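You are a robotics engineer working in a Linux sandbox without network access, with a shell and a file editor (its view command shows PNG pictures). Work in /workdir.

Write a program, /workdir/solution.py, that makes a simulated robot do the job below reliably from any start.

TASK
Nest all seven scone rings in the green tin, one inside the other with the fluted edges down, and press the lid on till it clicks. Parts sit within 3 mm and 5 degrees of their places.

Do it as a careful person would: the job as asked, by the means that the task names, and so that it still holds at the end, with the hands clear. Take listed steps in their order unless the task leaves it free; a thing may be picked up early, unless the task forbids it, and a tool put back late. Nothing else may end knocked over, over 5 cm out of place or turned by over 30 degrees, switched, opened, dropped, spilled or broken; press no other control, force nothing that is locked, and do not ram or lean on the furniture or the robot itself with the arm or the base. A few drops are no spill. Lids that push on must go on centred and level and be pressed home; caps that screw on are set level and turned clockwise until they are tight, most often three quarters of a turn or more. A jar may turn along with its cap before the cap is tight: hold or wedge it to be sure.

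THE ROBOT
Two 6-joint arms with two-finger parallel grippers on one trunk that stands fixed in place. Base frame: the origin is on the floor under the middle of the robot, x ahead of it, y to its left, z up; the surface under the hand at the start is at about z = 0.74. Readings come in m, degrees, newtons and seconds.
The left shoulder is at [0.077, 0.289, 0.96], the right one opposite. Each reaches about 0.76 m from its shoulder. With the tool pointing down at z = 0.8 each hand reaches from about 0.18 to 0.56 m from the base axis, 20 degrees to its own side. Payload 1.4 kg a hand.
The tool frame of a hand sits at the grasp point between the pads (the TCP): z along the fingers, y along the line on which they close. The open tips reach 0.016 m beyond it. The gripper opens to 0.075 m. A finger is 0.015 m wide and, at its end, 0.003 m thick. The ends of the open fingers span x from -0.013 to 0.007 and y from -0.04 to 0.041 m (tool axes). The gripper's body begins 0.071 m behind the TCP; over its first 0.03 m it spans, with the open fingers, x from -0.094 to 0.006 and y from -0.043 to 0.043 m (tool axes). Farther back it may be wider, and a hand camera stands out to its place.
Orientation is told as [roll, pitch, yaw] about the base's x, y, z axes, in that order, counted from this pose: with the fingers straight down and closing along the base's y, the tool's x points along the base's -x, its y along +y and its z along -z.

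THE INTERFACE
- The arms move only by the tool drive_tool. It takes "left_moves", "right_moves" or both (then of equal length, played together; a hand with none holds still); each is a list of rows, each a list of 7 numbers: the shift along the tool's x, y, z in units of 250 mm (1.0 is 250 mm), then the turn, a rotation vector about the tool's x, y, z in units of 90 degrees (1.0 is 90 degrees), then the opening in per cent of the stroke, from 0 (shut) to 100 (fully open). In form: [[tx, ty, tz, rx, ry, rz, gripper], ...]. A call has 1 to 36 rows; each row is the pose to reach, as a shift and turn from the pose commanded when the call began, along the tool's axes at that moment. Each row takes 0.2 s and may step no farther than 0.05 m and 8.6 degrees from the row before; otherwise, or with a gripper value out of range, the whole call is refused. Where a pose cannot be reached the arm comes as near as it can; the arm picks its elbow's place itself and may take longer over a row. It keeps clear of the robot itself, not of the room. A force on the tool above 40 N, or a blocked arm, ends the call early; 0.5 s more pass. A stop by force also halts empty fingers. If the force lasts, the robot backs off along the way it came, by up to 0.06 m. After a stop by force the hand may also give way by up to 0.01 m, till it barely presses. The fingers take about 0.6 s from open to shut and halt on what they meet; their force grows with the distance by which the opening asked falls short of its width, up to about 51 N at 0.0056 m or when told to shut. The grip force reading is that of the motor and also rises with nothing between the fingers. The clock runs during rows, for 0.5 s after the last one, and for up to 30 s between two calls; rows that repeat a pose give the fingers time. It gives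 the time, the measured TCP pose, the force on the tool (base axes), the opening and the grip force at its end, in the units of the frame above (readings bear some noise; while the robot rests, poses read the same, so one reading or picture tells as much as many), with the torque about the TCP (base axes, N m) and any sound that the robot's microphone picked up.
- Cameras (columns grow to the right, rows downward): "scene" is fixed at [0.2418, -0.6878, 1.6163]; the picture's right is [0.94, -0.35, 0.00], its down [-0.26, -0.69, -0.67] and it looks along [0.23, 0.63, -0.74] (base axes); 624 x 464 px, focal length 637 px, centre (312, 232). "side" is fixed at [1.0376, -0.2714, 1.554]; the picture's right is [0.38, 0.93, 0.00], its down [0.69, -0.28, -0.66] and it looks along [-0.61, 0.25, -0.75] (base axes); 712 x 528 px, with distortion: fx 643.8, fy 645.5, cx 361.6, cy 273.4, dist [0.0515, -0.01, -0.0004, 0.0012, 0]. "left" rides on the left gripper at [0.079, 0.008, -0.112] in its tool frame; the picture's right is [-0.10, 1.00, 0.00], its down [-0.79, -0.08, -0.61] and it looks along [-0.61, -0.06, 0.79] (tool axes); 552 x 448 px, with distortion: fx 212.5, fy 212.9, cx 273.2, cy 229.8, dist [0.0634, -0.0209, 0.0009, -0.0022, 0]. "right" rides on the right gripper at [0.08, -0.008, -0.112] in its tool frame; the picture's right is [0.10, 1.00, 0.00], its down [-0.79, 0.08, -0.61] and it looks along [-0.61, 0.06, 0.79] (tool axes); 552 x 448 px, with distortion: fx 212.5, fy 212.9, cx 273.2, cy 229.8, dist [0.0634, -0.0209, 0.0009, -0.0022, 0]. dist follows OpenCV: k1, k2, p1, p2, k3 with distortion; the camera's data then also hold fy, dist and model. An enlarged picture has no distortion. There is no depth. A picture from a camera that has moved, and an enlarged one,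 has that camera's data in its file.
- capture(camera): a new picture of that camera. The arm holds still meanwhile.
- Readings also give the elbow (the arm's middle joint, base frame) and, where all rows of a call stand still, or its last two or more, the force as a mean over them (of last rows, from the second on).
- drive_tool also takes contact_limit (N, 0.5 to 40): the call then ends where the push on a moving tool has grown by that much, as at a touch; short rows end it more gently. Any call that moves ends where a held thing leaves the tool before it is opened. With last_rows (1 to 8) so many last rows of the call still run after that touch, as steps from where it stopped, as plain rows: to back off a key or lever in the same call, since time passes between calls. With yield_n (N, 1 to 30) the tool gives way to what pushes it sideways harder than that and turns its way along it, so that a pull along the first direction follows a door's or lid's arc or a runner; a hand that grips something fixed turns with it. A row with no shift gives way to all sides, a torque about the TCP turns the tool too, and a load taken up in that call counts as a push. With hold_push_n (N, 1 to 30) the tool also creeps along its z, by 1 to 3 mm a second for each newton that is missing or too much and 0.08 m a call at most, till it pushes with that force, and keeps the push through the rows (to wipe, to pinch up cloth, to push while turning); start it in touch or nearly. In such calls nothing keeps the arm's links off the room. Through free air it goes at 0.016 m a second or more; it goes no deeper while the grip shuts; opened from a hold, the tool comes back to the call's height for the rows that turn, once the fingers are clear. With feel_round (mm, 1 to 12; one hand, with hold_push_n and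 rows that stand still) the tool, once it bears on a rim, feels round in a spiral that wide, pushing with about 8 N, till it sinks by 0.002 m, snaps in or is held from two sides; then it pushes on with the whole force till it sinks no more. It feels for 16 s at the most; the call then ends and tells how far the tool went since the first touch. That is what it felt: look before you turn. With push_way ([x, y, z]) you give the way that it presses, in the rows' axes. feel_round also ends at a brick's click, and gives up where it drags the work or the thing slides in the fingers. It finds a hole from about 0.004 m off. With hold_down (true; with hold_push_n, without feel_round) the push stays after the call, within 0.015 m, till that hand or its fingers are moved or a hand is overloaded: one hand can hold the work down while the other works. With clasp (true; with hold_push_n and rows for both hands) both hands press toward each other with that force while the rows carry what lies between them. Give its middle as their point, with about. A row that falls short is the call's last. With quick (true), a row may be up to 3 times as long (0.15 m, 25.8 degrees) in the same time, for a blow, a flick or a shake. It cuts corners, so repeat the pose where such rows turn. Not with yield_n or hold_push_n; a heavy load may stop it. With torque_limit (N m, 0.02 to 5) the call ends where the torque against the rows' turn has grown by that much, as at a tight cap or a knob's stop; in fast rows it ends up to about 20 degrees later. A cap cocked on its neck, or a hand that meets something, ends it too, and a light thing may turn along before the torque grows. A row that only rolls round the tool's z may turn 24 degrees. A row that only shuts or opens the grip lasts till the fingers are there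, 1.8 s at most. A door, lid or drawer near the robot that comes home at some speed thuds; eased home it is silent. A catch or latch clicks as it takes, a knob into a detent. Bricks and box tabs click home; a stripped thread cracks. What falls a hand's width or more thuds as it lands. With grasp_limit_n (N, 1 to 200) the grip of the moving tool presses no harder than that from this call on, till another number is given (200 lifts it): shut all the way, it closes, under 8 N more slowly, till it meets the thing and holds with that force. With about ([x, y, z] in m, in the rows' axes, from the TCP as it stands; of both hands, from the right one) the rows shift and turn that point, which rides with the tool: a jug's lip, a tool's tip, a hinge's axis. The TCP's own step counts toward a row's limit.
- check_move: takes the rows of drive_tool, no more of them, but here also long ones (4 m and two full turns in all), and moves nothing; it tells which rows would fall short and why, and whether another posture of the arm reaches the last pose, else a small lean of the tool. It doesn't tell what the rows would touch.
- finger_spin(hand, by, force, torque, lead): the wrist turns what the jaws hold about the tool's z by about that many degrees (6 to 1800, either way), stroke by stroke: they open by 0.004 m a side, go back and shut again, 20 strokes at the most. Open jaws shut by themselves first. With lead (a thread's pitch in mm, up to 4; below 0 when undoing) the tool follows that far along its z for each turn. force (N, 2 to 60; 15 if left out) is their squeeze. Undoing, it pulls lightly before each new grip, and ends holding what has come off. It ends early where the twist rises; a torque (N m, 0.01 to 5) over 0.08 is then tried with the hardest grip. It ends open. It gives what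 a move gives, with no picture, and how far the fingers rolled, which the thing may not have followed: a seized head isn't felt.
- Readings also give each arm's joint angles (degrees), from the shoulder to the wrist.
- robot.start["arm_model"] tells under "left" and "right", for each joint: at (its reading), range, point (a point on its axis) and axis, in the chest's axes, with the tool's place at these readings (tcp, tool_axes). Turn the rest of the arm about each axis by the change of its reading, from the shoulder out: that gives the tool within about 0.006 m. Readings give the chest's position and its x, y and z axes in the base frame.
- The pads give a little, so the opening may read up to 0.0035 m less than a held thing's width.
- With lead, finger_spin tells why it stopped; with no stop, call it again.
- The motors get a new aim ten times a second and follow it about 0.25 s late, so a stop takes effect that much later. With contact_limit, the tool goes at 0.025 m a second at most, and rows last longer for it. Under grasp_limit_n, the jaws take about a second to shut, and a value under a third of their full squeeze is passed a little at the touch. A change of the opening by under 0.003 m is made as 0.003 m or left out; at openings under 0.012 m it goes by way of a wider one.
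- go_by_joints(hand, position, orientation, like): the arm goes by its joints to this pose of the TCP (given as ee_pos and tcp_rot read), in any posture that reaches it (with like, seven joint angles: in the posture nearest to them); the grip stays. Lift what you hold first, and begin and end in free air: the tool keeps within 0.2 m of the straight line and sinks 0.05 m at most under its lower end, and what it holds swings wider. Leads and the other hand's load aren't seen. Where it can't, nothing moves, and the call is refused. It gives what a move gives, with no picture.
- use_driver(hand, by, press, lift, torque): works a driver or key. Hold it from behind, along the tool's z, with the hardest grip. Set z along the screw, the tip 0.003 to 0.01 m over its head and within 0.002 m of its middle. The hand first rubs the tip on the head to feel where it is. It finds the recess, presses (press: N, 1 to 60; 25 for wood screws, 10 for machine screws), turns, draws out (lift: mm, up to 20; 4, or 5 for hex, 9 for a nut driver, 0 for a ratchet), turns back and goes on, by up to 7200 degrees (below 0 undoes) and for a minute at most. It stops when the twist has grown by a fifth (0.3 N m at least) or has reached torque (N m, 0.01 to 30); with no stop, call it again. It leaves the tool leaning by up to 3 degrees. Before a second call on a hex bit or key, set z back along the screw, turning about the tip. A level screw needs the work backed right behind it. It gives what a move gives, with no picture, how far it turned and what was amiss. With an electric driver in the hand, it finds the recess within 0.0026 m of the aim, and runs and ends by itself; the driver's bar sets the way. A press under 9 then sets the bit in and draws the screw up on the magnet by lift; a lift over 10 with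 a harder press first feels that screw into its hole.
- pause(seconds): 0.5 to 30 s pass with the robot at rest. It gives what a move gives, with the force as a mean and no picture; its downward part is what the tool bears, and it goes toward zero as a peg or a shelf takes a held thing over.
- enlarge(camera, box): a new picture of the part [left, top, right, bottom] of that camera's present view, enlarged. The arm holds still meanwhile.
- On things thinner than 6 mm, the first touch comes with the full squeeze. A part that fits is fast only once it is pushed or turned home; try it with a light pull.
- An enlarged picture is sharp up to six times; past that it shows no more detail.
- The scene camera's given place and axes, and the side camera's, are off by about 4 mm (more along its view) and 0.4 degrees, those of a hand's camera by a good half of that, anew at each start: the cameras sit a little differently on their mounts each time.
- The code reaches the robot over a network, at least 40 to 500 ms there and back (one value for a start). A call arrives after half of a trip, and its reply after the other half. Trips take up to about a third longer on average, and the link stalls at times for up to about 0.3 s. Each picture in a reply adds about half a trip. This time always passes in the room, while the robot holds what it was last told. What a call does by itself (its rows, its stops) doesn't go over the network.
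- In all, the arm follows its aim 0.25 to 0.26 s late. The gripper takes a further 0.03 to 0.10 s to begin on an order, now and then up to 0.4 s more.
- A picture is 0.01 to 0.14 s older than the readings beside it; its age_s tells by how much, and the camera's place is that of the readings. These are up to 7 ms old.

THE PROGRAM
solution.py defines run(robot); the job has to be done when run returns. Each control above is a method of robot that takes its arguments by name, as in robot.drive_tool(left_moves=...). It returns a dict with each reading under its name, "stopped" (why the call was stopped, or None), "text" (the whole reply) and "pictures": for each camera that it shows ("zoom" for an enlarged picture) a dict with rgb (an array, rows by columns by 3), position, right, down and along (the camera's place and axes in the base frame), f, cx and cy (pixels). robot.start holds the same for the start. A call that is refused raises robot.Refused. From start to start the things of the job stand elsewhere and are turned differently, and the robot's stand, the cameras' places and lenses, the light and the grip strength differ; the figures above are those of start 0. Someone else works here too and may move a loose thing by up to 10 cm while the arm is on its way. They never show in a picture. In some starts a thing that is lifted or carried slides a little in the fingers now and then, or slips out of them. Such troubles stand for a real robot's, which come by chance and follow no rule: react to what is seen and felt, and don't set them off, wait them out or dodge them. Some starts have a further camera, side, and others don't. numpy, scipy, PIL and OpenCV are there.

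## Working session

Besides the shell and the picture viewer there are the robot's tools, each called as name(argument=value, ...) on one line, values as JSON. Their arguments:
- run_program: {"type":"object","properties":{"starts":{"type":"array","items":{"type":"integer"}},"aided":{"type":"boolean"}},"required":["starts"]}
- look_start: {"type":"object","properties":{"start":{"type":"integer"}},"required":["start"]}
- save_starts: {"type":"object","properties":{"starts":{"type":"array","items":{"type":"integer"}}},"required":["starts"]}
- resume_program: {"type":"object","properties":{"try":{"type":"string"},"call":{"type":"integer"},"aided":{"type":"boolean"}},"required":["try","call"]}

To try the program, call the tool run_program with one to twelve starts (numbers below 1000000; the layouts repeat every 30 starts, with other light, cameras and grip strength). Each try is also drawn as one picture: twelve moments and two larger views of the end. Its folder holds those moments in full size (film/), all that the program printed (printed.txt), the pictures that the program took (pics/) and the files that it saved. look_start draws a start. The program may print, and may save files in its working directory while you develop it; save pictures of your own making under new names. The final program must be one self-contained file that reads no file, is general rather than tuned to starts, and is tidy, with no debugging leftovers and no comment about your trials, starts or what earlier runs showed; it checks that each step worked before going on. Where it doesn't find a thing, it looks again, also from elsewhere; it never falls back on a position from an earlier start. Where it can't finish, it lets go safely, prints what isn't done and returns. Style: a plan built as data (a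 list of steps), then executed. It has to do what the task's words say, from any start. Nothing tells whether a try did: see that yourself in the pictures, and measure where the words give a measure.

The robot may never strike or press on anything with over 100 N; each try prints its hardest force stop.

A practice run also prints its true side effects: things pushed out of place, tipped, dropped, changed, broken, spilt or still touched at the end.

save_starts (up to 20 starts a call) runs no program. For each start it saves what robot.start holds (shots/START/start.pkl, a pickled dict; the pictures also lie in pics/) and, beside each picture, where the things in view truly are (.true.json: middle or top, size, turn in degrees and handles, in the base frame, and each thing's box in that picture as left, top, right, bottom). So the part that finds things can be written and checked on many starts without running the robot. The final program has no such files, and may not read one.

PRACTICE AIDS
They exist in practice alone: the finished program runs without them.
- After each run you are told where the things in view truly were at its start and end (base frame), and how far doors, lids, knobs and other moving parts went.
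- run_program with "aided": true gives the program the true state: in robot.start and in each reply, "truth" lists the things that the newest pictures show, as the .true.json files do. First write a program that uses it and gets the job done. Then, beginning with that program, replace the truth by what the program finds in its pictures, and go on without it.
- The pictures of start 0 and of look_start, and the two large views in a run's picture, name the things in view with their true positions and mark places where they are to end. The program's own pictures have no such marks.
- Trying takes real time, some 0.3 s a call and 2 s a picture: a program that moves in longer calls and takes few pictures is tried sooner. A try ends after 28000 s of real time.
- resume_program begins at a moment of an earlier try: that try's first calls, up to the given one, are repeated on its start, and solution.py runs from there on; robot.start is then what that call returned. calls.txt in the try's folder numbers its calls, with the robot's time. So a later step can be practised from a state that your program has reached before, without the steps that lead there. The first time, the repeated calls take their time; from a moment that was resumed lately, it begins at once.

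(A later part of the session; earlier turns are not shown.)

```bash
cd /workdir; ls; wc -l src/* dev/*; ls runs* 2>/dev/null | head -30
```

```text
dev
pics
runs
shots
solution.py
src
start0
tmp
   90 src/10_geo.py
  174 src/20_vision.py
  145 src/30_arm.py
   24 dev/a1.py
   29 dev/a2.py
   39 dev/a3.py
   45 dev/a4.py
   23 dev/a5.py
   16 dev/a6.py
   49 dev/base.py
   18 dev/e1.py
   21 dev/e2.py
   30 dev/e3.py
   59 dev/e4.py
   45 dev/e5.py
   59 dev/e6.py
   51 dev/e7.py
   74 dev/e8.py
    9 dev/truth.py
   62 dev/vis0.py
   83 dev/x_common.py
 1145 total
003_start12
004_start15
005_start11
005_start15
006_start15
007_start15
008_start28
009_start28
010_start1
010_start15
010_start2
010_start28
011_start1
011_start15
011_start2
011_start28
012_start1
012_start28
012_start5
012_start7
013_start28
013_start5
014_start2
014_start28
014_start5
014_start9
```

```bash
cd /workdir; cat src/10_geo.py src/20_vision.py
```

```text
"""Nests seven scone rings in their tin, the largest first, and presses the lid on.

Lengths are in metres and angles in radians unless a name says otherwise. A pose is a 4 x 4 matrix in the base frame.
"""
import itertools
from dataclasses import dataclass

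import cv2
import numpy as np
from scipy import ndimage

MM = 0.001
DEG = np.pi / 180
UP = np.array([0.0, 0.0, 1.0])
TABLE = 0.74

# The fingers, in tool axes: where they end, their edge that faces the camera, and how they grow from the tip up.
TIP_Z = 16 * MM
FINGER_FRONT = 6.5 * MM
FINGER_HEIGHTS = np.array([0.0, 26.7, 72.0]) * MM
FINGER_THICKNESS = np.array([2.95, 7.65, 27.0]) * MM
FINGER_BACK = np.array([-6.6, -28.1, -72.0]) * MM
STROKE = 75 * MM


# ------------------------------------------------------------------------------------------------------- geometry

def turn(vector):
    return cv2.Rodrigues(np.array(vector, float))[0]


def turn_vector(rotation):
    return cv2.Rodrigues(np.ascontiguousarray(rotation))[0].ravel()


def frame(position, rotation=np.eye(3)):
    pose = np.eye(4)
    pose[:3, :3], pose[:3, 3] = rotation, position
    return pose


def moved(pose, shift, vector=(0, 0, 0)):
    """The pose shifted, and turned about its own origin, both along the base axes."""
    return frame(pose[:3, 3] + shift, turn(vector) @ pose[:3, :3])


def difference(goal, pose):
    """The shift and the turn that take the pose to the goal."""
    return np.r_[goal[:3, 3] - pose[:3, 3], turn_vector(goal[:3, :3] @ pose[:3, :3].T)]


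def apply(pose, points):
    return points @ pose[:3, :3].T + pose[:3, 3]


def inverse(pose):
    return frame(-pose[:3, :3].T @ pose[:3, 3], pose[:3, :3].T)


def tool_axes(yaw, pitch=0.0, roll=0.0):
    return turn([0, 0, yaw]) @ turn([0, pitch, 0]) @ turn([roll, 0, 0]) @ np.diag([-1.0, 1.0, -1.0])


def bearing(vector):
    return np.arctan2(vector[1], vector[0])


def toward(angle):
    return np.array([np.cos(angle), np.sin(angle)])


def length(vector):
    return np.linalg.norm(vector, axis=-1)


def circle(radius, z=0.0, count=96):
    angles = np.arange(count) * 2 * np.pi / count
    return np.c_[radius * toward(angles).T, np.full(count, z)]


def finger_section(height):
    """A finger's thickness and the x of its far edge at this height over its tip."""
    return np.interp(height, FINGER_HEIGHTS, FINGER_THICKNESS), np.interp(height, FINGER_HEIGHTS, FINGER_BACK)


def finger_corners(gap, side, heights):
    return np.array([[x, side * (gap / 2 + y), TIP_Z - height] for height in heights
                     for thickness, back in [finger_section(height)] for x in (FINGER_FRONT, back) for y in (0, thickness)])


# --------------------------------------------------------------------------------------------------------- vision

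RIM = 1 * MM
PROFILE_STEP = 0.25 * MM


def soft(value, half):
    return value / (np.abs(value) + half)


def edge_response(kind, slope):
    """How much an outline of this kind shows. slope(d) gives brightness and greenness steps d further out."""
    if kind == "ring":
        inner, outer = (soft(side * (slope(-side * RIM) + slope(-side * RIM / 2))[..., 0], 0.3) for side in (1, -1))
        return (np.maximum(inner, -0.3 * inner) + np.maximum(outer, -0.3 * outer)) / 2
    here = slope(0)
    bright, green = soft(here[..., 0], 0.25), soft(here[..., 1], 0.1)
    if kind == "tin":
        return 0.7 * np.maximum(green, 0) + 0.3 * np.abs(bright)
    if kind == "lid":
        return 0.5 * np.maximum(-green, 0) + 0.5 * np.maximum(bright, -0.4 * bright)
    return 0.6 * np.maximum(bright, -0.4 * bright) + 0.4 * np.maximum(green, 0)


def camera_pose(picture):
    u, _, vt = np.linalg.svd(np.c_[picture["right"], picture["down"], picture["along"]])
    return frame(picture["position"], u @ vt)


class View:
    """A picture with its camera's pose; a hand's picture also has the tool's pose at that moment."""

    def __init__(self, picture, pose=None, tool=None):
        self.picture, self.tool = picture, tool
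        self.pose = camera_pose(picture) if pose is None else pose
        logs = np.log(picture["rgb"].astype(np.float32) + 20)
        self.layers = np.dstack([logs.mean(2), logs[..., 1] - logs[..., 0], logs[..., 1] - logs[..., 2]])
        self.clear = np.zeros(logs.shape[:2], np.uint8)
        self.clear[3:-3, 3:-3] = 1

    def depth(self, points):
        return np.maximum((points - self.pose[:3, 3]) @ self.pose[:3, 2], 2 * MM)

    def project(self, points):
        picture = self.picture
        x, y = np.moveaxis((points - self.pose[:3, 3]) @ self.pose[:3, :2], -1, 0) / self.depth(points)
        if "dist" in picture:
            k1, k2, p1, p2, _ = picture["dist"]
            r = np.minimum(x * x + y * y, 3.0)
            k = 1 + k1 * r + k2 * r * r
            x, y = x * k + 2 * p1 * x * y + p2 * (r + 2 * x * x), y * k + p1 * (r + 2 * y * y) + 2 * p2 * x * y
        return np.stack([picture["cx"] + picture["f"] * x, picture["cy"] + picture.get("fy", picture["f"]) * y], -1) - 0.5

    def sample(self, pixels):
        return cv2.remap(self.layers, pixels.astype(np.float32), None, cv2.INTER_LINEAR, borderMode=cv2.BORDER_REPLICATE)

    def shows(self, pixels):
        return cv2.remap(self.clear, np.atleast_2d(pixels)[None].astype(np.float32) if pixels.ndim == 2
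                         else pixels.astype(np.float32), None, cv2.INTER_NEAREST).reshape(pixels.shape[:-1]) > 0

    def cover(self, corners, margin=1.2 * MM):
        """Marks what the convex body with these corners hides."""
        hull = cv2.convexHull(np.clip(self.project(corners), -3e4, 3e4).round().astype(np.int32))
        width = 1 + 2 * round(margin * self.picture["f"] / self.depth(corners).max())
        cv2.fillConvexPoly(self.clear, hull, 0)
        cv2.polylines(self.clear, [hull], True, 0, width)

    def cover_gripper(self, gap):
        for side, heights in itertools.product((1, -1), (FINGER_HEIGHTS[:2], FINGER_HEIGHTS[1:])):
            self.cover(apply(self.tool, finger_corners(gap, side, heights)))
        reach = 36 * MM + gap / 2
        self.cover(apply(self.tool, np.array(list(itertools.product((-0.094, 0.008), (-reach, reach), (-0.056, -0.15))))))

    def across(self, kind, points, reach):
        """The response along the normals of an outline, whose points run anticlockwise as the camera sees them."""
        pixels = self.project(points)
        along = np.gradient(pixels, axis=0)
        along /= length(along)[:, None] + 1e-9
        outward = np.c_[-along[:, 1], along[:, 0]]
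        scale = self.picture["f"] / self.depth(points)
        steps = round((reach + 3 * MM) / PROFILE_STEP)
        offsets = np.arange(-steps, steps + 1) * PROFILE_STEP
        rays = pixels[:, None] + outward[:, None] * np.outer(scale, offsets)[..., None]
        profiles = sum(self.sample(rays + k * along[:, None]) for k in (-1.5, 0, 1.5)) / 3
        blur = max(1.2, 0.6 / np.median(scale) / PROFILE_STEP)
        slopes = ndimage.gaussian_filter1d(profiles, blur, axis=1, order=1, mode="nearest") * blur * 2.5
        response = edge_response(kind, lambda d: np.roll(slopes, -round(d / PROFILE_STEP), axis=1))
        return pixels, outward / scale[:, None], offsets, response

    def support(self, kind, points):
        """The mean response on the part of an outline that is in view, and how large that part is."""
        pixels, _, offsets, response = self.across(kind, points, 0)
        seen = self.shows(pixels)
        return response[:, np.abs(offsets) < 0.4 * MM].max(1) @ seen / max(seen.sum(), 12), seen.mean()

    def fit(self, kinds, outlines, guess, covariance, windows=(2.5, 1.5, 1, 1)):
        """Bends outlines(x) onto the picture's edges, from a Gaussian prior on x; returns the posterior."""
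        x, prior = np.array(guess, float), np.linalg.inv(covariance)
        for window in np.array(windows) * MM:
            varied = [outlines(x + 1e-5 * unit) for unit in np.eye(len(x))]
            rows, misses, weights = [], [], []
            for index, (kind, points) in enumerate(zip(kinds, outlines(x))):
                pixels, normals, offsets, response = self.across(kind, points, window)
                best = (response * np.exp(-0.5 * (offsets / window) ** 2) * (np.abs(offsets) < 1.3 * window)).argmax(1)
                before, peak, after = (response[np.arange(len(best)), np.clip(best + k, 0, len(offsets) - 1)] for k in (-1, 0, 1))
                fraction = np.clip(0.5 * (before - after) / np.minimum(before - 2 * peak + after, -1e-6), -1, 1)
                others = self.project(np.array([other[index] for other in varied]))
                rows.append(np.sum((others - pixels) * normals, -1).T / 1e-5)
                misses.append(offsets[best] + fraction * PROFILE_STEP)
                weights.append(self.shows(pixels) * np.clip((peak - 0.08) / 0.4, 0, 1))
            rows, misses, weights = np.vstack(rows), np.concatenate(misses), np.concatenate(weights)
            step = np.zeros(len(x))
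            for scale in (1.0, 0.6, 0.4, 0.3, 0.3):
                trust = weights / (1 + ((misses - rows @ step) / (scale * window)) ** 2) ** 2 / (0.5 * MM) ** 2
                information = rows.T @ (rows * trust[:, None]) + prior
                step = np.linalg.solve(information, rows.T @ (trust * misses) - prior @ (x - guess))
            x += step
        return x, np.linalg.inv(information)

    def flatten(self, plane, half, cell):
        """The picture as seen square on to a plane, around that plane's origin, and where it is in view."""
        axis = np.arange(-round(half / cell), round(half / cell) + 1) * cell
        points = apply(plane, np.dstack([*np.meshgrid(axis, axis), np.zeros((len(axis),) * 2)]))
        pixels = self.project(points)
        return self.sample(pixels), self.shows(pixels) & (self.depth(points) > 0.05), axis

    def circles(self, kind, radii, plane, half, cell=0.5 * MM, count=3):
        """For each radius the likeliest circles of this kind in a plane: lists of (score, centre)."""
        pad = int((max(radii) + 2 * RIM) / cell) + 2
        layers, seen, axis = self.flatten(plane, half + pad * cell, cell)
        blur = max(0.8, 0.6 * self.depth(plane[:3, 3]) / self.picture["f"] / cell)
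        dx, dy = (ndimage.gaussian_filter(layers[..., :2], (blur, blur, 0), order=order) * blur * 2.5
                  for order in ((0, 1, 0), (1, 0, 0)))

        def shifted(image, offset):
            matrix = np.float32([[1, 0, offset[0] / cell], [0, 1, offset[1] / cell]])
            return cv2.warpAffine(image, matrix, image.shape[1::-1], flags=cv2.INTER_LINEAR | cv2.WARP_INVERSE_MAP)

        size = len(axis) - 2 * pad
        sums, counts = np.zeros((2, len(radii), size, size), np.float32)
        for angle in np.arange(48) * np.pi / 24:
            c, s = toward(angle).astype(np.float32)
            slope = dx * c + dy * s
            response = edge_response(kind, lambda d: shifted(slope, d * toward(angle)) if d else slope)
            response = (response - 0.6 * np.abs(soft(dy[..., 0] * c - dx[..., 0] * s, 0.25))) * seen
            for index, radius in enumerate(radii):
                i, j = np.round(pad + radius * toward(angle) / cell).astype(int)
                sums[index] += response[j:j + size, i:i + size]
                counts[index] += seen[j:j + size, i:i + size]
        found = []
        for scores in sums / np.sqrt(48 * np.maximum(counts, 24)):
            rows, columns = np.nonzero(scores == cv2.dilate(scores, np.ones((9, 9), np.uint8)))
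            best = np.argsort(-scores[rows, columns])[:count]
            found.append([(float(scores[r, c]), apply(plane, np.array([axis[c + pad], axis[r + pad], 0])))
                          for r, c in zip(rows[best], columns[best])])
        return found


def finger_outlines(gap):
    """The edges of the open fingers that stand out against the table, in tool axes."""
    outlines = []
    for side in (1, -1):
        def point(height, back, outer):
            thickness, far = finger_section(height)
            return np.array([far if back else FINGER_FRONT, side * (gap / 2 + (thickness if outer else 0.025 * height)), TIP_Z - height])
        tip = np.linspace(point(0, False, True), point(0, False, False), 9)[3:7]
        edges = [np.linspace(point(56 * MM, False, True), point(30 * MM, False, True), 12),
                 np.linspace(point(24 * MM, False, True), point(2 * MM, False, True), 14), tip,
                 np.linspace(point(0, False, False), point(0, True, False), 8)[1:-1],
                 np.linspace(point(3 * MM, True, False), point(26 * MM, True, False), 12)]
        outlines += [edge[::side] for edge in edges]
    return outlines
```

```bash
cd /workdir; cat src/30_arm.py dev/x_common.py
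```

```text
# ----------------------------------------------------------------------------------------------------------- arms

class Trouble(Exception):
    """A step did not go as planned."""


class Arm:
    """One arm. Its poses are true ones: the readings corrected by the joints' offsets, as far as they are known."""

    def __init__(self, robot, name):
        self.robot, self.name = robot, name
        start = robot.start
        model = {key: np.array(value) for key, value in start["arm_model"][name].items()}
        chest = frame(start["chest position"], np.array(start["chest axes"]).T)
        self.real = length(model["axis"]) > 0.5
        self.points = apply(chest, model["point"][self.real])
        self.axes = model["axis"][self.real] @ chest[:3, :3].T
        self.limits = model["range"][self.real] * DEG
        self.model_joints = model["at"][self.real] * DEG
        self.model_pose = chest @ frame(model["tcp"], model["tool_axes"].T)
        self.base = self.points[0, :2]
        self.offsets = np.zeros(6)
        self.take(start)
        self.aim, self.opening = self.reading, STROKE
        self.given_mount = inverse(self.reading) @ camera_pose(start["pictures"][name])
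        self.mount = self.given_mount

    def chain(self, joints):
        """The tool's pose at these joint angles, and its Jacobian."""
        motion, axes, points = np.eye(4), [], []
        for axis, point, angle in zip(self.axes, self.points, joints - self.model_joints):
            axes.append(motion[:3, :3] @ axis)
            points.append(apply(motion, point))
            rotation = turn(axis * angle)
            motion = motion @ frame(point - rotation @ point, rotation)
        pose = motion @ self.model_pose
        return pose, np.c_[np.cross(axes, pose[:3, 3] - np.array(points)), axes].T

    def solve(self, pose):
        """The joint angles with the elbow up that give this true pose, or None."""
        joints = np.array([0, 40, 80, 55, 90, 0]) * DEG
        joints[0] = bearing(pose[:2, 3] - self.base) * np.sign(self.axes[0, 2])
        for _ in range(25):
            reached, jacobian = self.chain(joints + self.offsets)
            miss = difference(pose, reached)
            if length(miss) < 0.5 * MM:
                return joints
            step = np.linalg.solve(jacobian.T @ jacobian + 1e-5 * np.eye(6), jacobian.T @ miss)
            joints = np.clip(joints + step / max(1, 2 * np.abs(step).max()), *self.limits.T)
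            joints[2] = max(joints[2], STRAIGHT_ELBOW + 4 * DEG)
        return None

    def error(self, joints, offsets=None):
        """The motion that takes a read pose to the true one."""
        return self.chain(joints + (self.offsets if offsets is None else offsets))[0] @ inverse(self.chain(joints)[0])

    @property
    def pose(self):
        return self.error(self.joints) @ self.reading

    def take(self, reply):
        roll, pitch, yaw = np.array(reply[self.name + "_tcp_rot"]) * DEG
        self.reading = frame(reply[self.name + "_ee_pos"], tool_axes(yaw, pitch, roll))
        self.joints = np.array(reply[self.name + "_joint angles"])[self.real] * DEG
        self.gap = reply[self.name + "_finger_gap"]
        self.reply = reply

    def drive(self, aims, opening=None, **options):
        """Plays aims for the readings, one a row; returns why the arm stopped early, or None."""
        self.opening = self.opening if opening is None else float(np.clip(opening, 0, STROKE))
        for first in range(0, len(aims), 36):
            part = aims[first:first + 36]
            steps = [inverse(self.aim) @ aim for aim in part]
            rows = [[*step[:3, 3] / 0.25, *turn_vector(step[:3, :3]) / (90 * DEG), 100 * self.opening / STROKE] for step in steps]
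            self.take(self.robot.drive_tool(**{self.name + "_moves": np.array(rows).tolist()}, **options))
            self.aim = part[-1]
            if self.reply["stopped"]:
                self.aim = self.reading
                return self.reply["stopped"]
        return None

    def route(self, poses, pace):
        """Aims that swing about the arm's base from the present aim through these true poses."""
        aims = [self.aim]
        for pose in poses:
            joints = self.solve(pose)
            start, end = aims[-1], inverse(self.error(self.joints if joints is None else joints)) @ pose
            swing = bearing(end[:2, 3] - self.base) - bearing(start[:2, 3] - self.base)

            def swung(aim, angle):
                centre = np.r_[self.base, 0]
                return frame(centre, turn(UP * angle)) @ frame(-centre) @ aim

            rest = difference(swung(end, -swing), start)
            distance = length(rest[:3]) + abs(swing) * length(np.array([start[:2, 3], end[:2, 3]]) - self.base).max()
            count = int(max(distance / pace, (length(rest[3:]) + abs(swing)) / (8 * DEG))) + 1
            aims += [swung(moved(start, rest[:3] * share, rest[3:] * share), swing * share) for share in np.arange(1, count + 1) / count]
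        return aims[1:]

    def go(self, *poses, opening=None, pace=0.04, **options):
        aims = self.route(poses, pace)
        stopped = self.drive(aims + aims[-1:], opening, **options)
        lag = difference(self.aim, self.reading)
        if length(lag[:3]) > 9 * MM or length(lag[3:]) > 2.5 * DEG:
            self.aim = self.reading
        return stopped

    def grip(self, opening, **options):
        return self.drive([self.aim] * 2, opening, **options)

    def settle(self, goal, sideways=1 * MM, upward=1 * MM, tries=10):
        """Edges the tool onto a pose close by, against the joints' friction."""
        for _ in range(tries):
            miss = difference(goal, self.pose)
            if length(miss[:2]) < sideways and abs(miss[2]) < upward:
                return True
            aim = moved(self.aim, 0.8 * miss[:3], 0.5 * miss[3:])
            if length(aim[:3, 3] - self.reading[:3, 3]) > 15 * MM or self.drive([aim]):
                return False
        return False

    def look(self, points=None):
        """A picture from the hand, enlarged around the given points if there are any."""
        if points is None:
            picture = self.robot.capture(camera=self.name)["pictures"][self.name]
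        else:
            whole = View(self.robot.start["pictures"][self.name], self.pose @ self.mount)
            picture = enlarged(self.robot, self.name, whole, points)
        tool = self.error(self.joints) @ camera_pose(picture) @ inverse(self.given_mount)
        return View(picture, tool @ self.mount, tool)


STRAIGHT_ELBOW = 14 * DEG


def enlarged(robot, camera, whole, points):
    """An enlarged picture that holds these points, which the view `whole` of that camera locates."""
    size = np.array(whole.clear.shape[::-1])
    pixels = np.clip(whole.project(points), 0, size)
    half = size * np.clip(np.max(np.ptp(pixels, axis=0) / size), 1 / 5, 1) / 2
    middle = np.clip((pixels.min(0) + pixels.max(0)) / 2, half, size - half)
    box = np.r_[middle - half, middle + half].round().astype(int).tolist()
    return robot.enlarge(camera=camera, box=box)["pictures"]["zoom"]


# ---- experiment helpers
import pickle
np.set_printoptions(precision=1,suppress=True,linewidth=200)
def things(truth):
    th={}
    for t in truth or []:
        if 'scone ring' in t['name']: th[int(round(max(t['size'][:2])*100))*10]=t
        elif t['name']=='green ring tin': th['tin']=t
        elif t['name']=='green tin lid': th['lid']=t
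    return th
NPIC=[0]
def draw(view,outlines,tag):
    im=view.picture['rgb'].copy()
    im[view.clear==0]=im[view.clear==0]*.7+np.array([0,0,60])
    for X in outlines:
        for u,w in view.project(X)[::2]:
            if abs(u)<3000 and abs(w)<3000: cv2.circle(im,(int(round(u)),int(round(w))),1,(255,0,0),-1)
    NPIC[0]+=1; cv2.imwrite('dbg_%03d_%s.png'%(NPIC[0],tag),im[...,::-1])
def shape(k): return ('tin',circle(.050,.04)) if k=='tin' else ('ring',circle(k/2000-RIM,.031))
def calibrate_mount(arm):
    O=finger_outlines(arm.gap); view=arm.look(apply(arm.pose,np.vstack(O))*1.0+0)
    f=lambda x:[apply(view.tool@frame(-x[:3],turn(x[3:])),o) for o in O]
    x,c=view.fit(['finger']*len(O),f,np.zeros(6),np.diag([.004]*3+[.003]*3)**2,(8,5,3,2,1,.7,.7))
    print('mount',x[:3]*1000,x[3:]/DEG,[round(view.support('finger',o)[0],2) for o in f(x)]); draw(view,f(x),'fing')
    arm.mount=inverse(frame(-x[:3],turn(x[3:])))@arm.mount
def calibrate(arm,th,poses):
    cov=np.eye(6)*(2.5*DEG)**2; ks=[k for k in th if k!='lid']
    O=[shape(k)[1]+np.r_[th[k]['centre'][:2],TABLE] for k in ks]; kinds=[shape(k)[0] for k in ks]
    for n,pose in enumerate(poses):
        arm.go(pose,opening=0 if n else STROKE)
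        if n==0: calibrate_mount(arm); arm.grip(0)
        view=arm.look(); view.cover_gripper(arm.gap)
        read=inverse(arm.error(arm.joints))@view.tool
        def f(x):
            T=view.tool@inverse(moved(arm.error(arm.joints,x[:6])@read,x[6:9],x[9:12])); return [apply(T,o) for o in O]
        C=np.zeros((12,12)); C[:6,:6]=cov; C[6:,6:]=np.diag([.001]*3+[.25*DEG]*3)**2
        x0=np.r_[arm.offsets,np.zeros(6)]; rng=np.random.default_rng(0); best=None
        for t in range(14 if n==0 else 1):
            g=x0.copy()
            if t:
                J=arm.chain(arm.joints)[1]; g[:6]=np.linalg.solve(J,np.r_[0,0,0,rng.normal(0,2.2*DEG,3)])
            x,c=view.fit(kinds,f,g,C,(12,8,5,3,2,1.5)); sc=sum(a*b for a,b in (view.support(k,o) for k,o in zip(kinds,f(x))))
            if best is None or sc>best[0]: best=sc,x,c
        sc,x,c=best; draw(view,f(x),'cal'); arm.offsets=x[:6]; cov=c[:6,:6]
        print('cal',round(sc,2),x[:6]/DEG,x[6:9]*1000,x[9:]/DEG)
def sight(view,k,foot,half=.012,sz=.003,st=.5*DEG):
    kind,O=shape(k); top=O[0,2]; O=O-UP*top
    s,c=view.circles(kind,[O[0,0]],moved(foot,foot[:3,2]*top),half)[0][0]
    P=lambda x: frame(c+x[:3],turn([x[3],x[4],0])@foot[:3,:3])
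    x,cov=view.fit([kind],lambda x:[apply(P(x),O)],np.zeros(5),np.diag([.005,.005,sz,st,st])**2)
    sup=view.support(kind,apply(P(x),O))
    return P(x)@frame(-UP*top),sup,apply(P(x),O)
def tilt(P): return np.array([P[0,2],P[1,2]])/DEG
class Spy:
    def __init__(s,robot): s._r=robot; s.start=robot.start; s.Refused=robot.Refused; s.n=0; s.pics=0; s.truth={}; s.log=[]; s.views=[]; s.truth.update(things(robot.start.get('truth')))
    def __getattr__(s,k):
        f=getattr(s._r,k)
        def g(**kw):
            r=f(**kw); s.n+=1; s.pics+=len(r.get('pictures',{}))
            if r.get('pictures'): s.truth.update(things(r.get('truth')))
            s.log.append((s.n,k,kw,{a:b for a,b in r.items() if a not in('pictures','text')}))
            return r
        return g
    def keep(s,view,**kw): s.views.append(dict(call=s.n,pic=s.pics,meta={k:v for k,v in view.picture.items() if k!='rgb'},pose=view.pose,tool=view.tool,truth=dict(s.truth),**kw))
    def save(s): pickle.dump((s.log,s.views),open('log.pkl','wb'))
def hold_geometry(k,lean):
    R=k/2000-.0017; c,s=np.cos(lean),np.sin(lean)
    for h in np.arange(22,4,-1)*MM:
        d=TIP_Z*c+FINGER_FRONT*s-h
        H=np.array([0,*FINGER_HEIGHTS]); X=np.array([FINGER_FRONT,*FINGER_BACK])
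        pts=[]
        for HH,XX in ((FINGER_HEIGHTS,np.full(3,FINGER_FRONT)),(H,X)):
            D=(TIP_Z-HH)*c+XX*s; U=(TIP_Z-HH)*s-XX*c
            pts.append([np.interp(-d,-D,U),np.interp(-d,-D,np.interp(HH,FINGER_HEIGHTS,FINGER_THICKNESS))])
        a,b=np.array(pts); L=length(b-a); n=np.array([-(b-a)[1],(b-a)[0]])/L
        if L/2>=R: continue
        centre=(a+b)/2-n*np.sqrt(R*R-L*L/4)
        if np.sqrt(R*R-a[1]**2)-L/2>=.003: break
    return h,d,centre[0],-2*centre[1]
def run(robot):
    robot=Spy(robot)
    try: go(robot)
    finally: robot.save()
```

```bash
cd /workdir; cat dev/e8.py; cat dev/truth.py
```

```text
def section(lean,h,gap=0):
    c,s=np.cos(lean),np.sin(lean); d=TIP_Z*c+FINGER_FRONT*s-h
    H=np.array([0,*FINGER_HEIGHTS]); X=np.array([FINGER_FRONT,*FINGER_BACK]); pts=[]
    for HH,XX in ((FINGER_HEIGHTS,np.full(3,FINGER_FRONT)),(H,X)):
        D=(TIP_Z-HH)*c+XX*s; U=(TIP_Z-HH)*s-XX*c
        u,t=np.interp(-d,-D,U),np.interp(-d,-D,np.interp(HH,FINGER_HEIGHTS,FINGER_THICKNESS))+gap/2
        pts+=[[u,t],[u,-t]]
    return d,np.array(pts)
def go(robot):
    th=robot.truth; A={h:Arm(robot,h) for h in ('left','right')}
    def now(k):
        t=things(a.reply.get('truth')).get(k)
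        return None if t is None else np.r_[t['centre'],t['tilt']*.001]
    def lean_for(arm,*ps):
        for lean in np.arange(0,46,3)*DEG:
            js=[arm.solve(frame(np.r_[p[:2],.84],tool_axes(bearing(np.array(p[:2])-arm.base),-lean))) for p in ps]
            if all(j is not None and j[2]>36*DEG for j in js): return lean
        return 9
    def axes(p,lean=0,dy=0): return tool_axes(bearing(np.array(p[:2])-a.base)+dy*DEG,-lean)
    park=lambda arm: arm.go(moved(arm.pose,[0,0,.9-arm.pose[2,3]]),frame([.27,np.sign(arm.base[1])*.38,.98],tool_axes(0)))
    park(A['right'])
    for name,a in A.items():
        s=np.sign(a.base[1]); P=lambda p,dy=0: frame(p,axes(p,0,dy))
        calibrate(a,th,[P([.36,s*.2,.95]),P([.40,s*.2,.88],45),P([.40,s*.1,.88],-45)]); park(a)
    tr=lambda k: np.r_[th[k]['centre'][:2],th[k]['foot_top_z'][0]]
    def by(m): a.drive([moved(a.aim,m*f) for f in (.5,1)])
    def to(goal): by(difference(goal,a.pose)[:3])
    placed=[]; H=DEPTHS[int(abs(th['tin']['yaw']))%len(DEPTHS)]
    def offs(): return ' '.join('%d:%d,%d%s'%(j,*np.round((now(j)-now('tin'))[:2]*1000),'' if now(j)[3]<.001 else 't%d'%(now(j)[3]*1000)) for j in placed if now(j) is not None)
    for k in range(90,20,-10):
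        robot.capture(camera='scene')
        best=min(A.values(),key=lambda arm:lean_for(arm,tr(k),tr('tin'))); lean=lean_for(best,tr(k),tr('tin'))
        if lean>1 or tr(k)[0]<.27: print('skip',k); continue
        if best is not a: park(a)
        a=best; s=np.sign(a.base[1]); mode='out' if k<=60 else 'wall'
        h=H; d,pts=section(lean,h); u=pts[:,0].mean(); side=0 if mode=='out' else s*(k/2000-.001); wide=k/1000+.012 if mode=='out' else .014
        def tool(p,up):
            R=axes(p,lean); return frame(np.r_[p[:2]-u*toward(bearing(p[:2]-a.base)),p[2]+.032+d+up]+R[:,1]*side,R)
        a.go(moved(a.pose,[0,0,.85-a.pose[2,3]]),tool(tr(k),.07),opening=wide)
        for _ in range(3):
            p=tr(k); a.go(tool(p,h+.022)); by(-UP*.01); robot.pause(seconds=1.5); v=a.look(circle(k/2000+.02,.03)+tr(k))
            if length(p-tr(k))<.002: break
        v.cover_gripper(a.gap); robot.keep(v,tag='above',k=k,gap=a.gap)
        F,sup,O=sight(v,k,frame(tr(k)),sz=.002); p=F[:3,3]
        for up in (h/2+.004,0): to(tool(p,up))
        v=a.look(circle(k/2000+.02,.03)+tr(k)); robot.keep(v,tag='down',k=k,gap=a.gap)
        a.grip(0); g=a.gap; a.go(tool(p,.03),pace=.01); v=a.look(circle(k/2000+.02,.06)+tr(k)); robot.keep(v,tag='held',k=k,gap=a.gap)
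        if now(k) is None or now(k)[2]<.765: print(k,'MISSED'); continue
        rel=lambda: apply(inverse(a.pose),now(k)[:3])*1000
        r0=rel(); T=tr('tin'); a.go(tool(p,.09),tool(T,.09)); a.go(tool(T,.062)); v=a.look(circle(.065,.045)+T); robot.keep(v,tag='hover',k=k,gap=a.gap)
        if now(k) is None or length(rel()-r0)>12: print(k,'LOST',a.reply['stopped'],now(k),a.gap); continue
        slid=rel()-r0
        def servo(z): by(np.r_[(now('tin')-now(k))[:2],z+.016-now(k)[2]])
        for z in (.794,.788,.784): servo(z)
        v=a.look(circle(.065,.045)+T); robot.keep(v,tag='entry',k=k,gap=a.gap)
        zend=.744+h+.002+(.004 if k==90 else 0)
        for z in (.779,.774,(.774+zend)/2,zend+.003,zend): servo(z)
        v=a.look(circle(.065,.04)+T); robot.keep(v,tag='low',k=k,gap=a.gap); placed.append(k)
        print(k,a.name,'lean',round(lean/DEG),'h',h,'gap',g,'slid',slid,'drop',round(now(k)[2]*1000-760),'F',a.reply[a.name+'_ft_force'][2],'|',offs())
        a.grip(a.gap+.006); a.go(moved(a.pose,UP*.02),pace=.01); a.grip(.001); v=a.look(circle(.065,.04)+T); robot.keep(v,tag='after',k=k,gap=a.gap); print('     ->',offs())
        if now(k)[3]>.002: continue
        d,pts=section(lean,.008,.001); R=axes(T,lean); B=np.array([toward(bearing(T[:2]-a.base)),R[:2,1]]); pts=pts@B
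        G=np.dstack(np.meshgrid(*[np.arange(-.045,.045,.0002)]*2)).reshape(-1,2); G=G[(length(G[:,None]+pts)<k/2000-.0017).all(1)]
        F,_,_=sight(v,'tin',frame(tr('tin'))); err=F[:3,3]-tr('tin')
        for it in range(2):
            e=(now('tin')-now(k))[:2]
            if length(e)<.0015 and (k>50 or it): break
            if length(e)<.0015: e=np.array([.0015,.0015])
            n=e/length(e); o=G[(G@n).argmax()]; c=now(k)[:2]+err[:2]; z=.776+err[2]+d
            W=lambda xy,up=0: frame(np.r_[xy,z+up],R)
            if it==0: a.go(W(c+o-n*.004,.018)); to(W(c+o-n*.004,.008))
            to(W(c+o-n*.004)); to(W(c+o-n*.001)); to(W(c+o+e)); o1=offs(); to(W(c+o+e-n*.004)); print('     push',e*1000,'->',o1.split()[-1],'->',offs(),a.reply['stopped'] or '')
        a.go(moved(a.pose,UP*.03),pace=.01)
DEPTHS=[.005,.010]
import pickle, json, glob, numpy as np
def layout(i):
    th={}
    for f in glob.glob(f'/workdir/shots/{i}/pics/*.true.json'):
        for t in json.load(open(f))['things']:
            if 'scone ring' in t['name']: th[int(round(t['size'][0]*100))*10]=np.array(t['centre'][:2])
            elif t['name']=='green ring tin': th['tin']=np.array(t['centre'][:2])
            elif t['name']=='green tin lid': th['lid']=np.array(t['centre'][:2])
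    return th
```

View /workdir/start0/pics/000_scene.png

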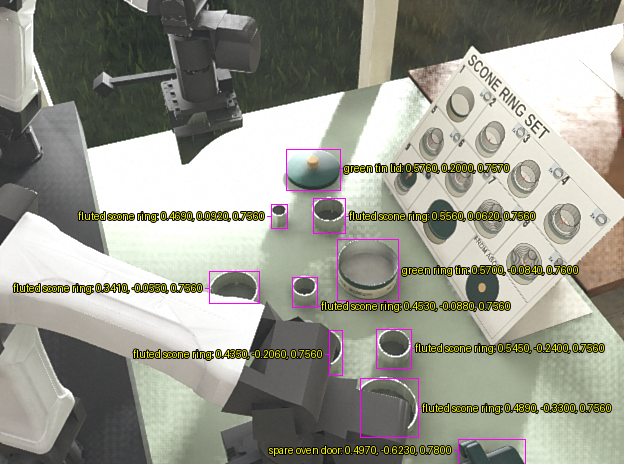

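```bash
cd /workdir; ls runs/014_start28 runs/014_start28/pics | head -40; cat runs/014_start28/printed.txt | head -70; cat shots/0/pics/*scene*.true.json | head -c 3500
```

```text
runs/014_start28:
calls.txt
dbg_001_fing.png
dbg_002_cal.png
dbg_003_cal.png
dbg_004_cal.png
dbg_005_fing.png
dbg_006_cal.png
dbg_007_cal.png
dbg_008_cal.png
film
film.png
log.pkl
pics
printed.txt
solution.py

runs/014_start28/pics:
000_left.json
000_left.png
000_right.json
000_right.png
000_scene.json
000_scene.png
000_side.json
000_side.png
004_zoom.json
004_zoom.png
006_left.json
006_left.png
009_left.json
009_left.png
011_left.json
011_left.png
015_zoom.json
015_zoom.png
017_right.json
017_right.png
020_right.json
020_right.png
mount [2.3 0.3 0.3] [-0. -0.  0.] [np.float64(0.32), np.float64(0.26), np.float32(0.04), np.float32(0.19), np.float64(0.37), np.float64(0.46), np.float64(0.43), np.float32(0.13), np.float32(0.19), np.float64(0.19)]
cal 3.04 [ 0.3  1.5 -1.6  1.8  0.9 -1.7] [ 0.2 -0.   0.1] [ 0.  0. -0.]
cal 3.56 [ 0.3  1.8 -2.3  2.4  0.8 -1.7] [ 0.7 -0.7  1.7] [-0.1  0.3 -0. ]
cal 1.86 [ 0.2  1.8 -2.4  2.5  0.8 -1.8] [1.  1.3 0.1] [0.1 0.  0. ]
mount [-0.4  0.9  1.1] [ 0.1 -0.  -0. ] [np.float32(0.37), np.float64(0.52), np.float32(0.15), np.float32(0.23), np.float64(0.46), np.float32(0.49), np.float64(0.52), np.float32(0.15), np.float32(0.18), np.float64(0.41)]
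cal 2.22 [-0.  -1.9  2.3 -2.6 -0.7 -1.4] [-0.2 -0.1 -0.2] [ 0.  -0.1  0. ]
cal 0.48 [-0.1 -2.2  2.8 -2.8 -0.7 -1.3] [-1.  -0.5 -0.3] [ 0.1 -0.1 -0.1]
cal 1.1 [ 0.1 -2.2  2.9 -3.1 -0.5 -1.2] [-0.   0.4 -0.8] [-0.3 -0.3  0.2]
90 left lean 15 h 0.005 gap 0.0016 slid [ 5.1 -6.6  3. ] drop 16 F 12.7 | 90:0,0t2
     -> 90:0,0
80 left lean 0 h 0.005 gap 0.0014 slid [ 5.8 -9.7  1.7] drop 8 F 0.5 | 90:0,0 80:0,0t4
     -> 90:0,0 80:-1,-1
70 left lean 0 h 0.005 gap 0.001 slid [ 3.9 -4.4  2.2] drop 7 F 0.9 | 90:0,0 80:-1,-1 70:0,-1t2
     -> 90:0,0 80:-1,-1 70:0,-2
     push [0. 2.] -> 70:0,-2 -> 90:0,0 80:-1,-1 70:0,-2 
     push [0. 2.] -> 70:0,-2 -> 90:0,0 80:-1,-1 70:0,-2 
60 left lean 0 h 0.005 gap 0.0578 slid [2.4 2.7 1.9] drop 6 F 0.0 | 90:0,0 80:-1,-1 70:0,-1 60:0,0
     -> 90:0,0 80:-1,-1 70:0,-1 60:1,0
50 left lean 27 h 0.005 gap 0.047 slid [ 5.5 -8.9  1.4] drop 6 F 1.8 | 90:0,0 80:-1,-1 70:0,-1 60:1,0 50:0,0
     -> 90:0,0 80:-1,-1 70:0,-1 60:1,0 50:0,-1
     push [1.5 1.5] -> 50:2,1 -> 90:0,0 80:-1,-1 70:0,-1 60:1,0 50:2,1 
     push [-2. -1.] -> 50:2,1 -> 90:0,0 80:-1,-1 70:0,-1 60:1,0 50:2,1 
40 left lean 0 h 0.005 gap 0.0388 slid [ 3.  -3.3  0.6] drop 6 F 1.1 | 90:0,0 80:-1,-1 70:0,-1 60:1,0 50:1,1 40:-1,-1
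     -> 90:0,0 80:-1,-1 70:0,-1 60:1,0 50:1,1 40:0,-1
     push [1.5 1.5] -> 40:1,0 -> 90:0,0 80:-1,-1 70:0,-1 60:1,0 50:1,1 40:1,0 
30 left lean 0 h 0.005 gap 0.0287 slid [ 2.  -6.5  0.1] drop 6 F 1.5 | 90:0,0 80:-1,-1 70:0,-1 60:1,0 50:1,1 40:1,0 30:0,-1
     -> 90:0,0 80:-1,-1 70:0,-1 60:1,0 50:1,1 40:1,0 30:0,-1
     push [1.5 1.5] -> 30:5,1 -> 90:0,0 80:-1,-1 70:0,-1 60:1,0 50:1,1 40:1,0 30:1,-2 
     push [-1.  2.] -> 30:1,-1 -> 90:0,0 80:-1,-1 70:0,-1 60:1,0 50:1,1 40:1,0 30:1,-1 
{"time_s": 0.0, "things": [{"name": "green ring tin", "centre": [0.57, -0.084, 0.76], "size": [0.102, 0.102, 0.04], "yaw": 64.0, "tilt": 0, "foot_top_z": [0.74, 0.78], "box": [337, 239, 398, 300]}, {"name": "fluted scone ring", "centre": [0.469, 0.092, 0.756], "size": [0.03, 0.03, 0.032], "yaw": -120.0, "tilt": 0, "foot_top_z": [0.74, 0.772], "box": [271, 204, 287, 228]}, {"name": "fluted scone ring", "centre": [0.453, -0.088, 0.756], "size": [0.04, 0.04, 0.032], "yaw": 61.0, "tilt": 0, "foot_top_z": [0.74, 0.772], "box": [292, 277, 317, 307]}, {"name": "fluted scone ring", "centre": [0.545, -0.24, 0.756], "size": [0.05, 0.05, 0.032], "yaw": -2.0, "tilt": 0, "foot_top_z": [0.74, 0.772], "box": [376, 329, 411, 368]}, {"name": "fluted scone ring", "centre": [0.556, 0.062, 0.756], "size": [0.06, 0.06, 0.032], "yaw": 126.0, "tilt": 0, "foot_top_z": [0.74, 0.772], "box": [313, 198, 345, 233]}, {"name": "fluted scone ring", "centre": [0.435, -0.206, 0.756], "size": [0.07, 0.07, 0.032], "yaw": 17.0, "tilt": 0, "foot_top_z": [0.74, 0.772], "box": [329, 330, 342, 375]}, {"name": "fluted scone ring", "centre": [0.341, -0.055, 0.756], "size": [0.08, 0.08, 0.032], "yaw": 58.0, "tilt": 0, "foot_top_z": [0.74, 0.772], "box": [209, 271, 259, 303]}, {"name": "fluted scone ring", "centre": [0.489, -0.33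, 0.756], "size": [0.09, 0.09, 0.032], "yaw": -93.0, "tilt": 0, "foot_top_z": [0.74, 0.772], "box": [360, 378, 418, 437]}, {"name": "green tin lid", "centre": [0.576, 0.2, 0.757], "size": [0.11, 0.11, 0.033], "yaw": -4.0, "tilt": 0, "foot_top_z": [0.74, 0.773], "box": [286, 149, 340, 190]}, {"name": "black pivot nut", "centre": [0.421, -0.732, 0.797], "size": [0.028, 0.028, 0.021], "yaw": -90.0, "tilt": 0, "foot_top_z": [0.787, 0.808]}, {"name": "spare oven door", "centre": [0.497, -0.623, 0.78], "size": [0.418, 0.27, 0.081], "yaw": -90.0, "tilt": 0, "foot_top_z": [0.74, 0.821], "box": [458, 439, 525, 464]}, {"name": "brass keeper nut", "centre": [0.389, -0.782, 0.8], "size": [0.025, 0.025, 0.016], "yaw": -90.0, "tilt": 0, "foot_top_z": [0.792, 0.808]}, {"name": "latch keeper", "centre": [0.421, -0.782, 0.784], "size": [0.018, 0.086, 0.016], "yaw": -90.0, "tilt": 0, "foot_top_z": [0.776, 0.792]}, {"name": "brass keeper nut", "centre": [0.453, -0.782, 0.8], "size": [0.025, 0.025, 0.016], "yaw": -90.0, "tilt": 0, "foot_top_z": [0.792, 0.808]}, {"name": "new latch", "centre": [0.421, -0.788, 0.799], "size": [0.136, 0.024, 0.042], "yaw": -90.0, "tilt": 0, "foot_top_z": [0.778, 0.82]}]}
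```

```bash
cd /workdir; cat tmp/mont.py; python3 - <<'E'
import pickle,glob
log,views=pickle.load(open('runs/014_start28/log.pkl','rb'))
print(len(log),len(views))
import os
print(sorted(os.listdir('runs/014_start28/pics'))[-20:])
for v in views[:16]: print(v['call'],v['pic'],v['tag'],v['k'],v['gap'],v['meta'].keys())
E
```

```text
from PIL import Image, ImageDraw
import sys,os
out,cols,w=sys.argv[1],int(sys.argv[2]),int(sys.argv[3])
fs=sys.argv[4:]
ims=[Image.open(f).convert('RGB') for f in fs]
ims=[a.resize((w,int(a.size[1]*w/a.size[0])),Image.LANCZOS) for a in ims]
H=max(a.size[1] for a in ims)
im=Image.new('RGB',(w*cols,H*((len(ims)+cols-1)//cols)))
for k,(a,f) in enumerate(zip(ims,fs)):
    ImageDraw.Draw(a).text((3,3),os.path.basename(f),fill=(255,0,0))
    im.paste(a,(k%cols*w,k//cols*H))
im.save(out)
266 49
['243_zoom.json', '243_zoom.png', '248_zoom.json', '248_zoom.png', '256_scene.json', '256_scene.png', '261_zoom.json', '261_zoom.png', '264_zoom.json', '264_zoom.png', '267_zoom.json', '267_zoom.png', '271_zoom.json', '271_zoom.png', '275_zoom.json', '275_zoom.png', '281_zoom.json', '281_zoom.png', '285_zoom.json', '285_zoom.png']
26 10 above 90 0.014 dict_keys(['position', 'right', 'down', 'along', 'f', 'cx', 'cy', 'age_s'])
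29 11 down 90 0.014 dict_keys(['position', 'right', 'down', 'along', 'f', 'cx', 'cy', 'age_s'])
32 12 held 90 0.0016 dict_keys(['position', 'right', 'down', 'along', 'f', 'cx', 'cy', 'age_s'])
35 13 hover 90 0.0016 dict_keys(['position', 'right', 'down', 'along', 'f', 'cx', 'cy', 'age_s'])
39 14 entry 90 0.0016 dict_keys(['position', 'right', 'down', 'along', 'f', 'cx', 'cy', 'age_s'])
45 15 low 90 0.0016 dict_keys(['position', 'right', 'down', 'along', 'f', 'cx', 'cy', 'age_s'])
49 16 after 90 0.0 dict_keys(['position', 'right', 'down', 'along', 'f', 'cx', 'cy', 'age_s'])
56 18 above 80 0.014 dict_keys(['position', 'right', 'down', 'along', 'f', 'cx', 'cy', 'age_s'])
59 19 down 80 0.014 dict_keys(['position', 'right', 'down', 'along', 'f', 'cx', 'cy', 'age_s'])
62 20 held 80 0.0014 dict_keys(['position', 'right', 'down', 'along', 'f', 'cx', 'cy', 'age_s'])
65 21 hover 80 0.0014 dict_keys(['position', 'right', 'down', 'along', 'f', 'cx', 'cy', 'age_s'])
69 22 entry 80 0.0014 dict_keys(['position', 'right', 'down', 'along', 'f', 'cx', 'cy', 'age_s'])
75 23 low 80 0.0014 dict_keys(['position', 'right', 'down', 'along', 'f', 'cx', 'cy', 'age_s'])
79 24 after 80 0.0 dict_keys(['position', 'right', 'down', 'along', 'f', 'cx', 'cy', 'age_s'])
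86 26 above 70 0.014 dict_keys(['position', 'right', 'down', 'along', 'f', 'cx', 'cy', 'age_s'])
89 27 down 70 0.014 dict_keys(['position', 'right', 'down', 'along', 'f', 'cx', 'cy', 'age_s'])
```

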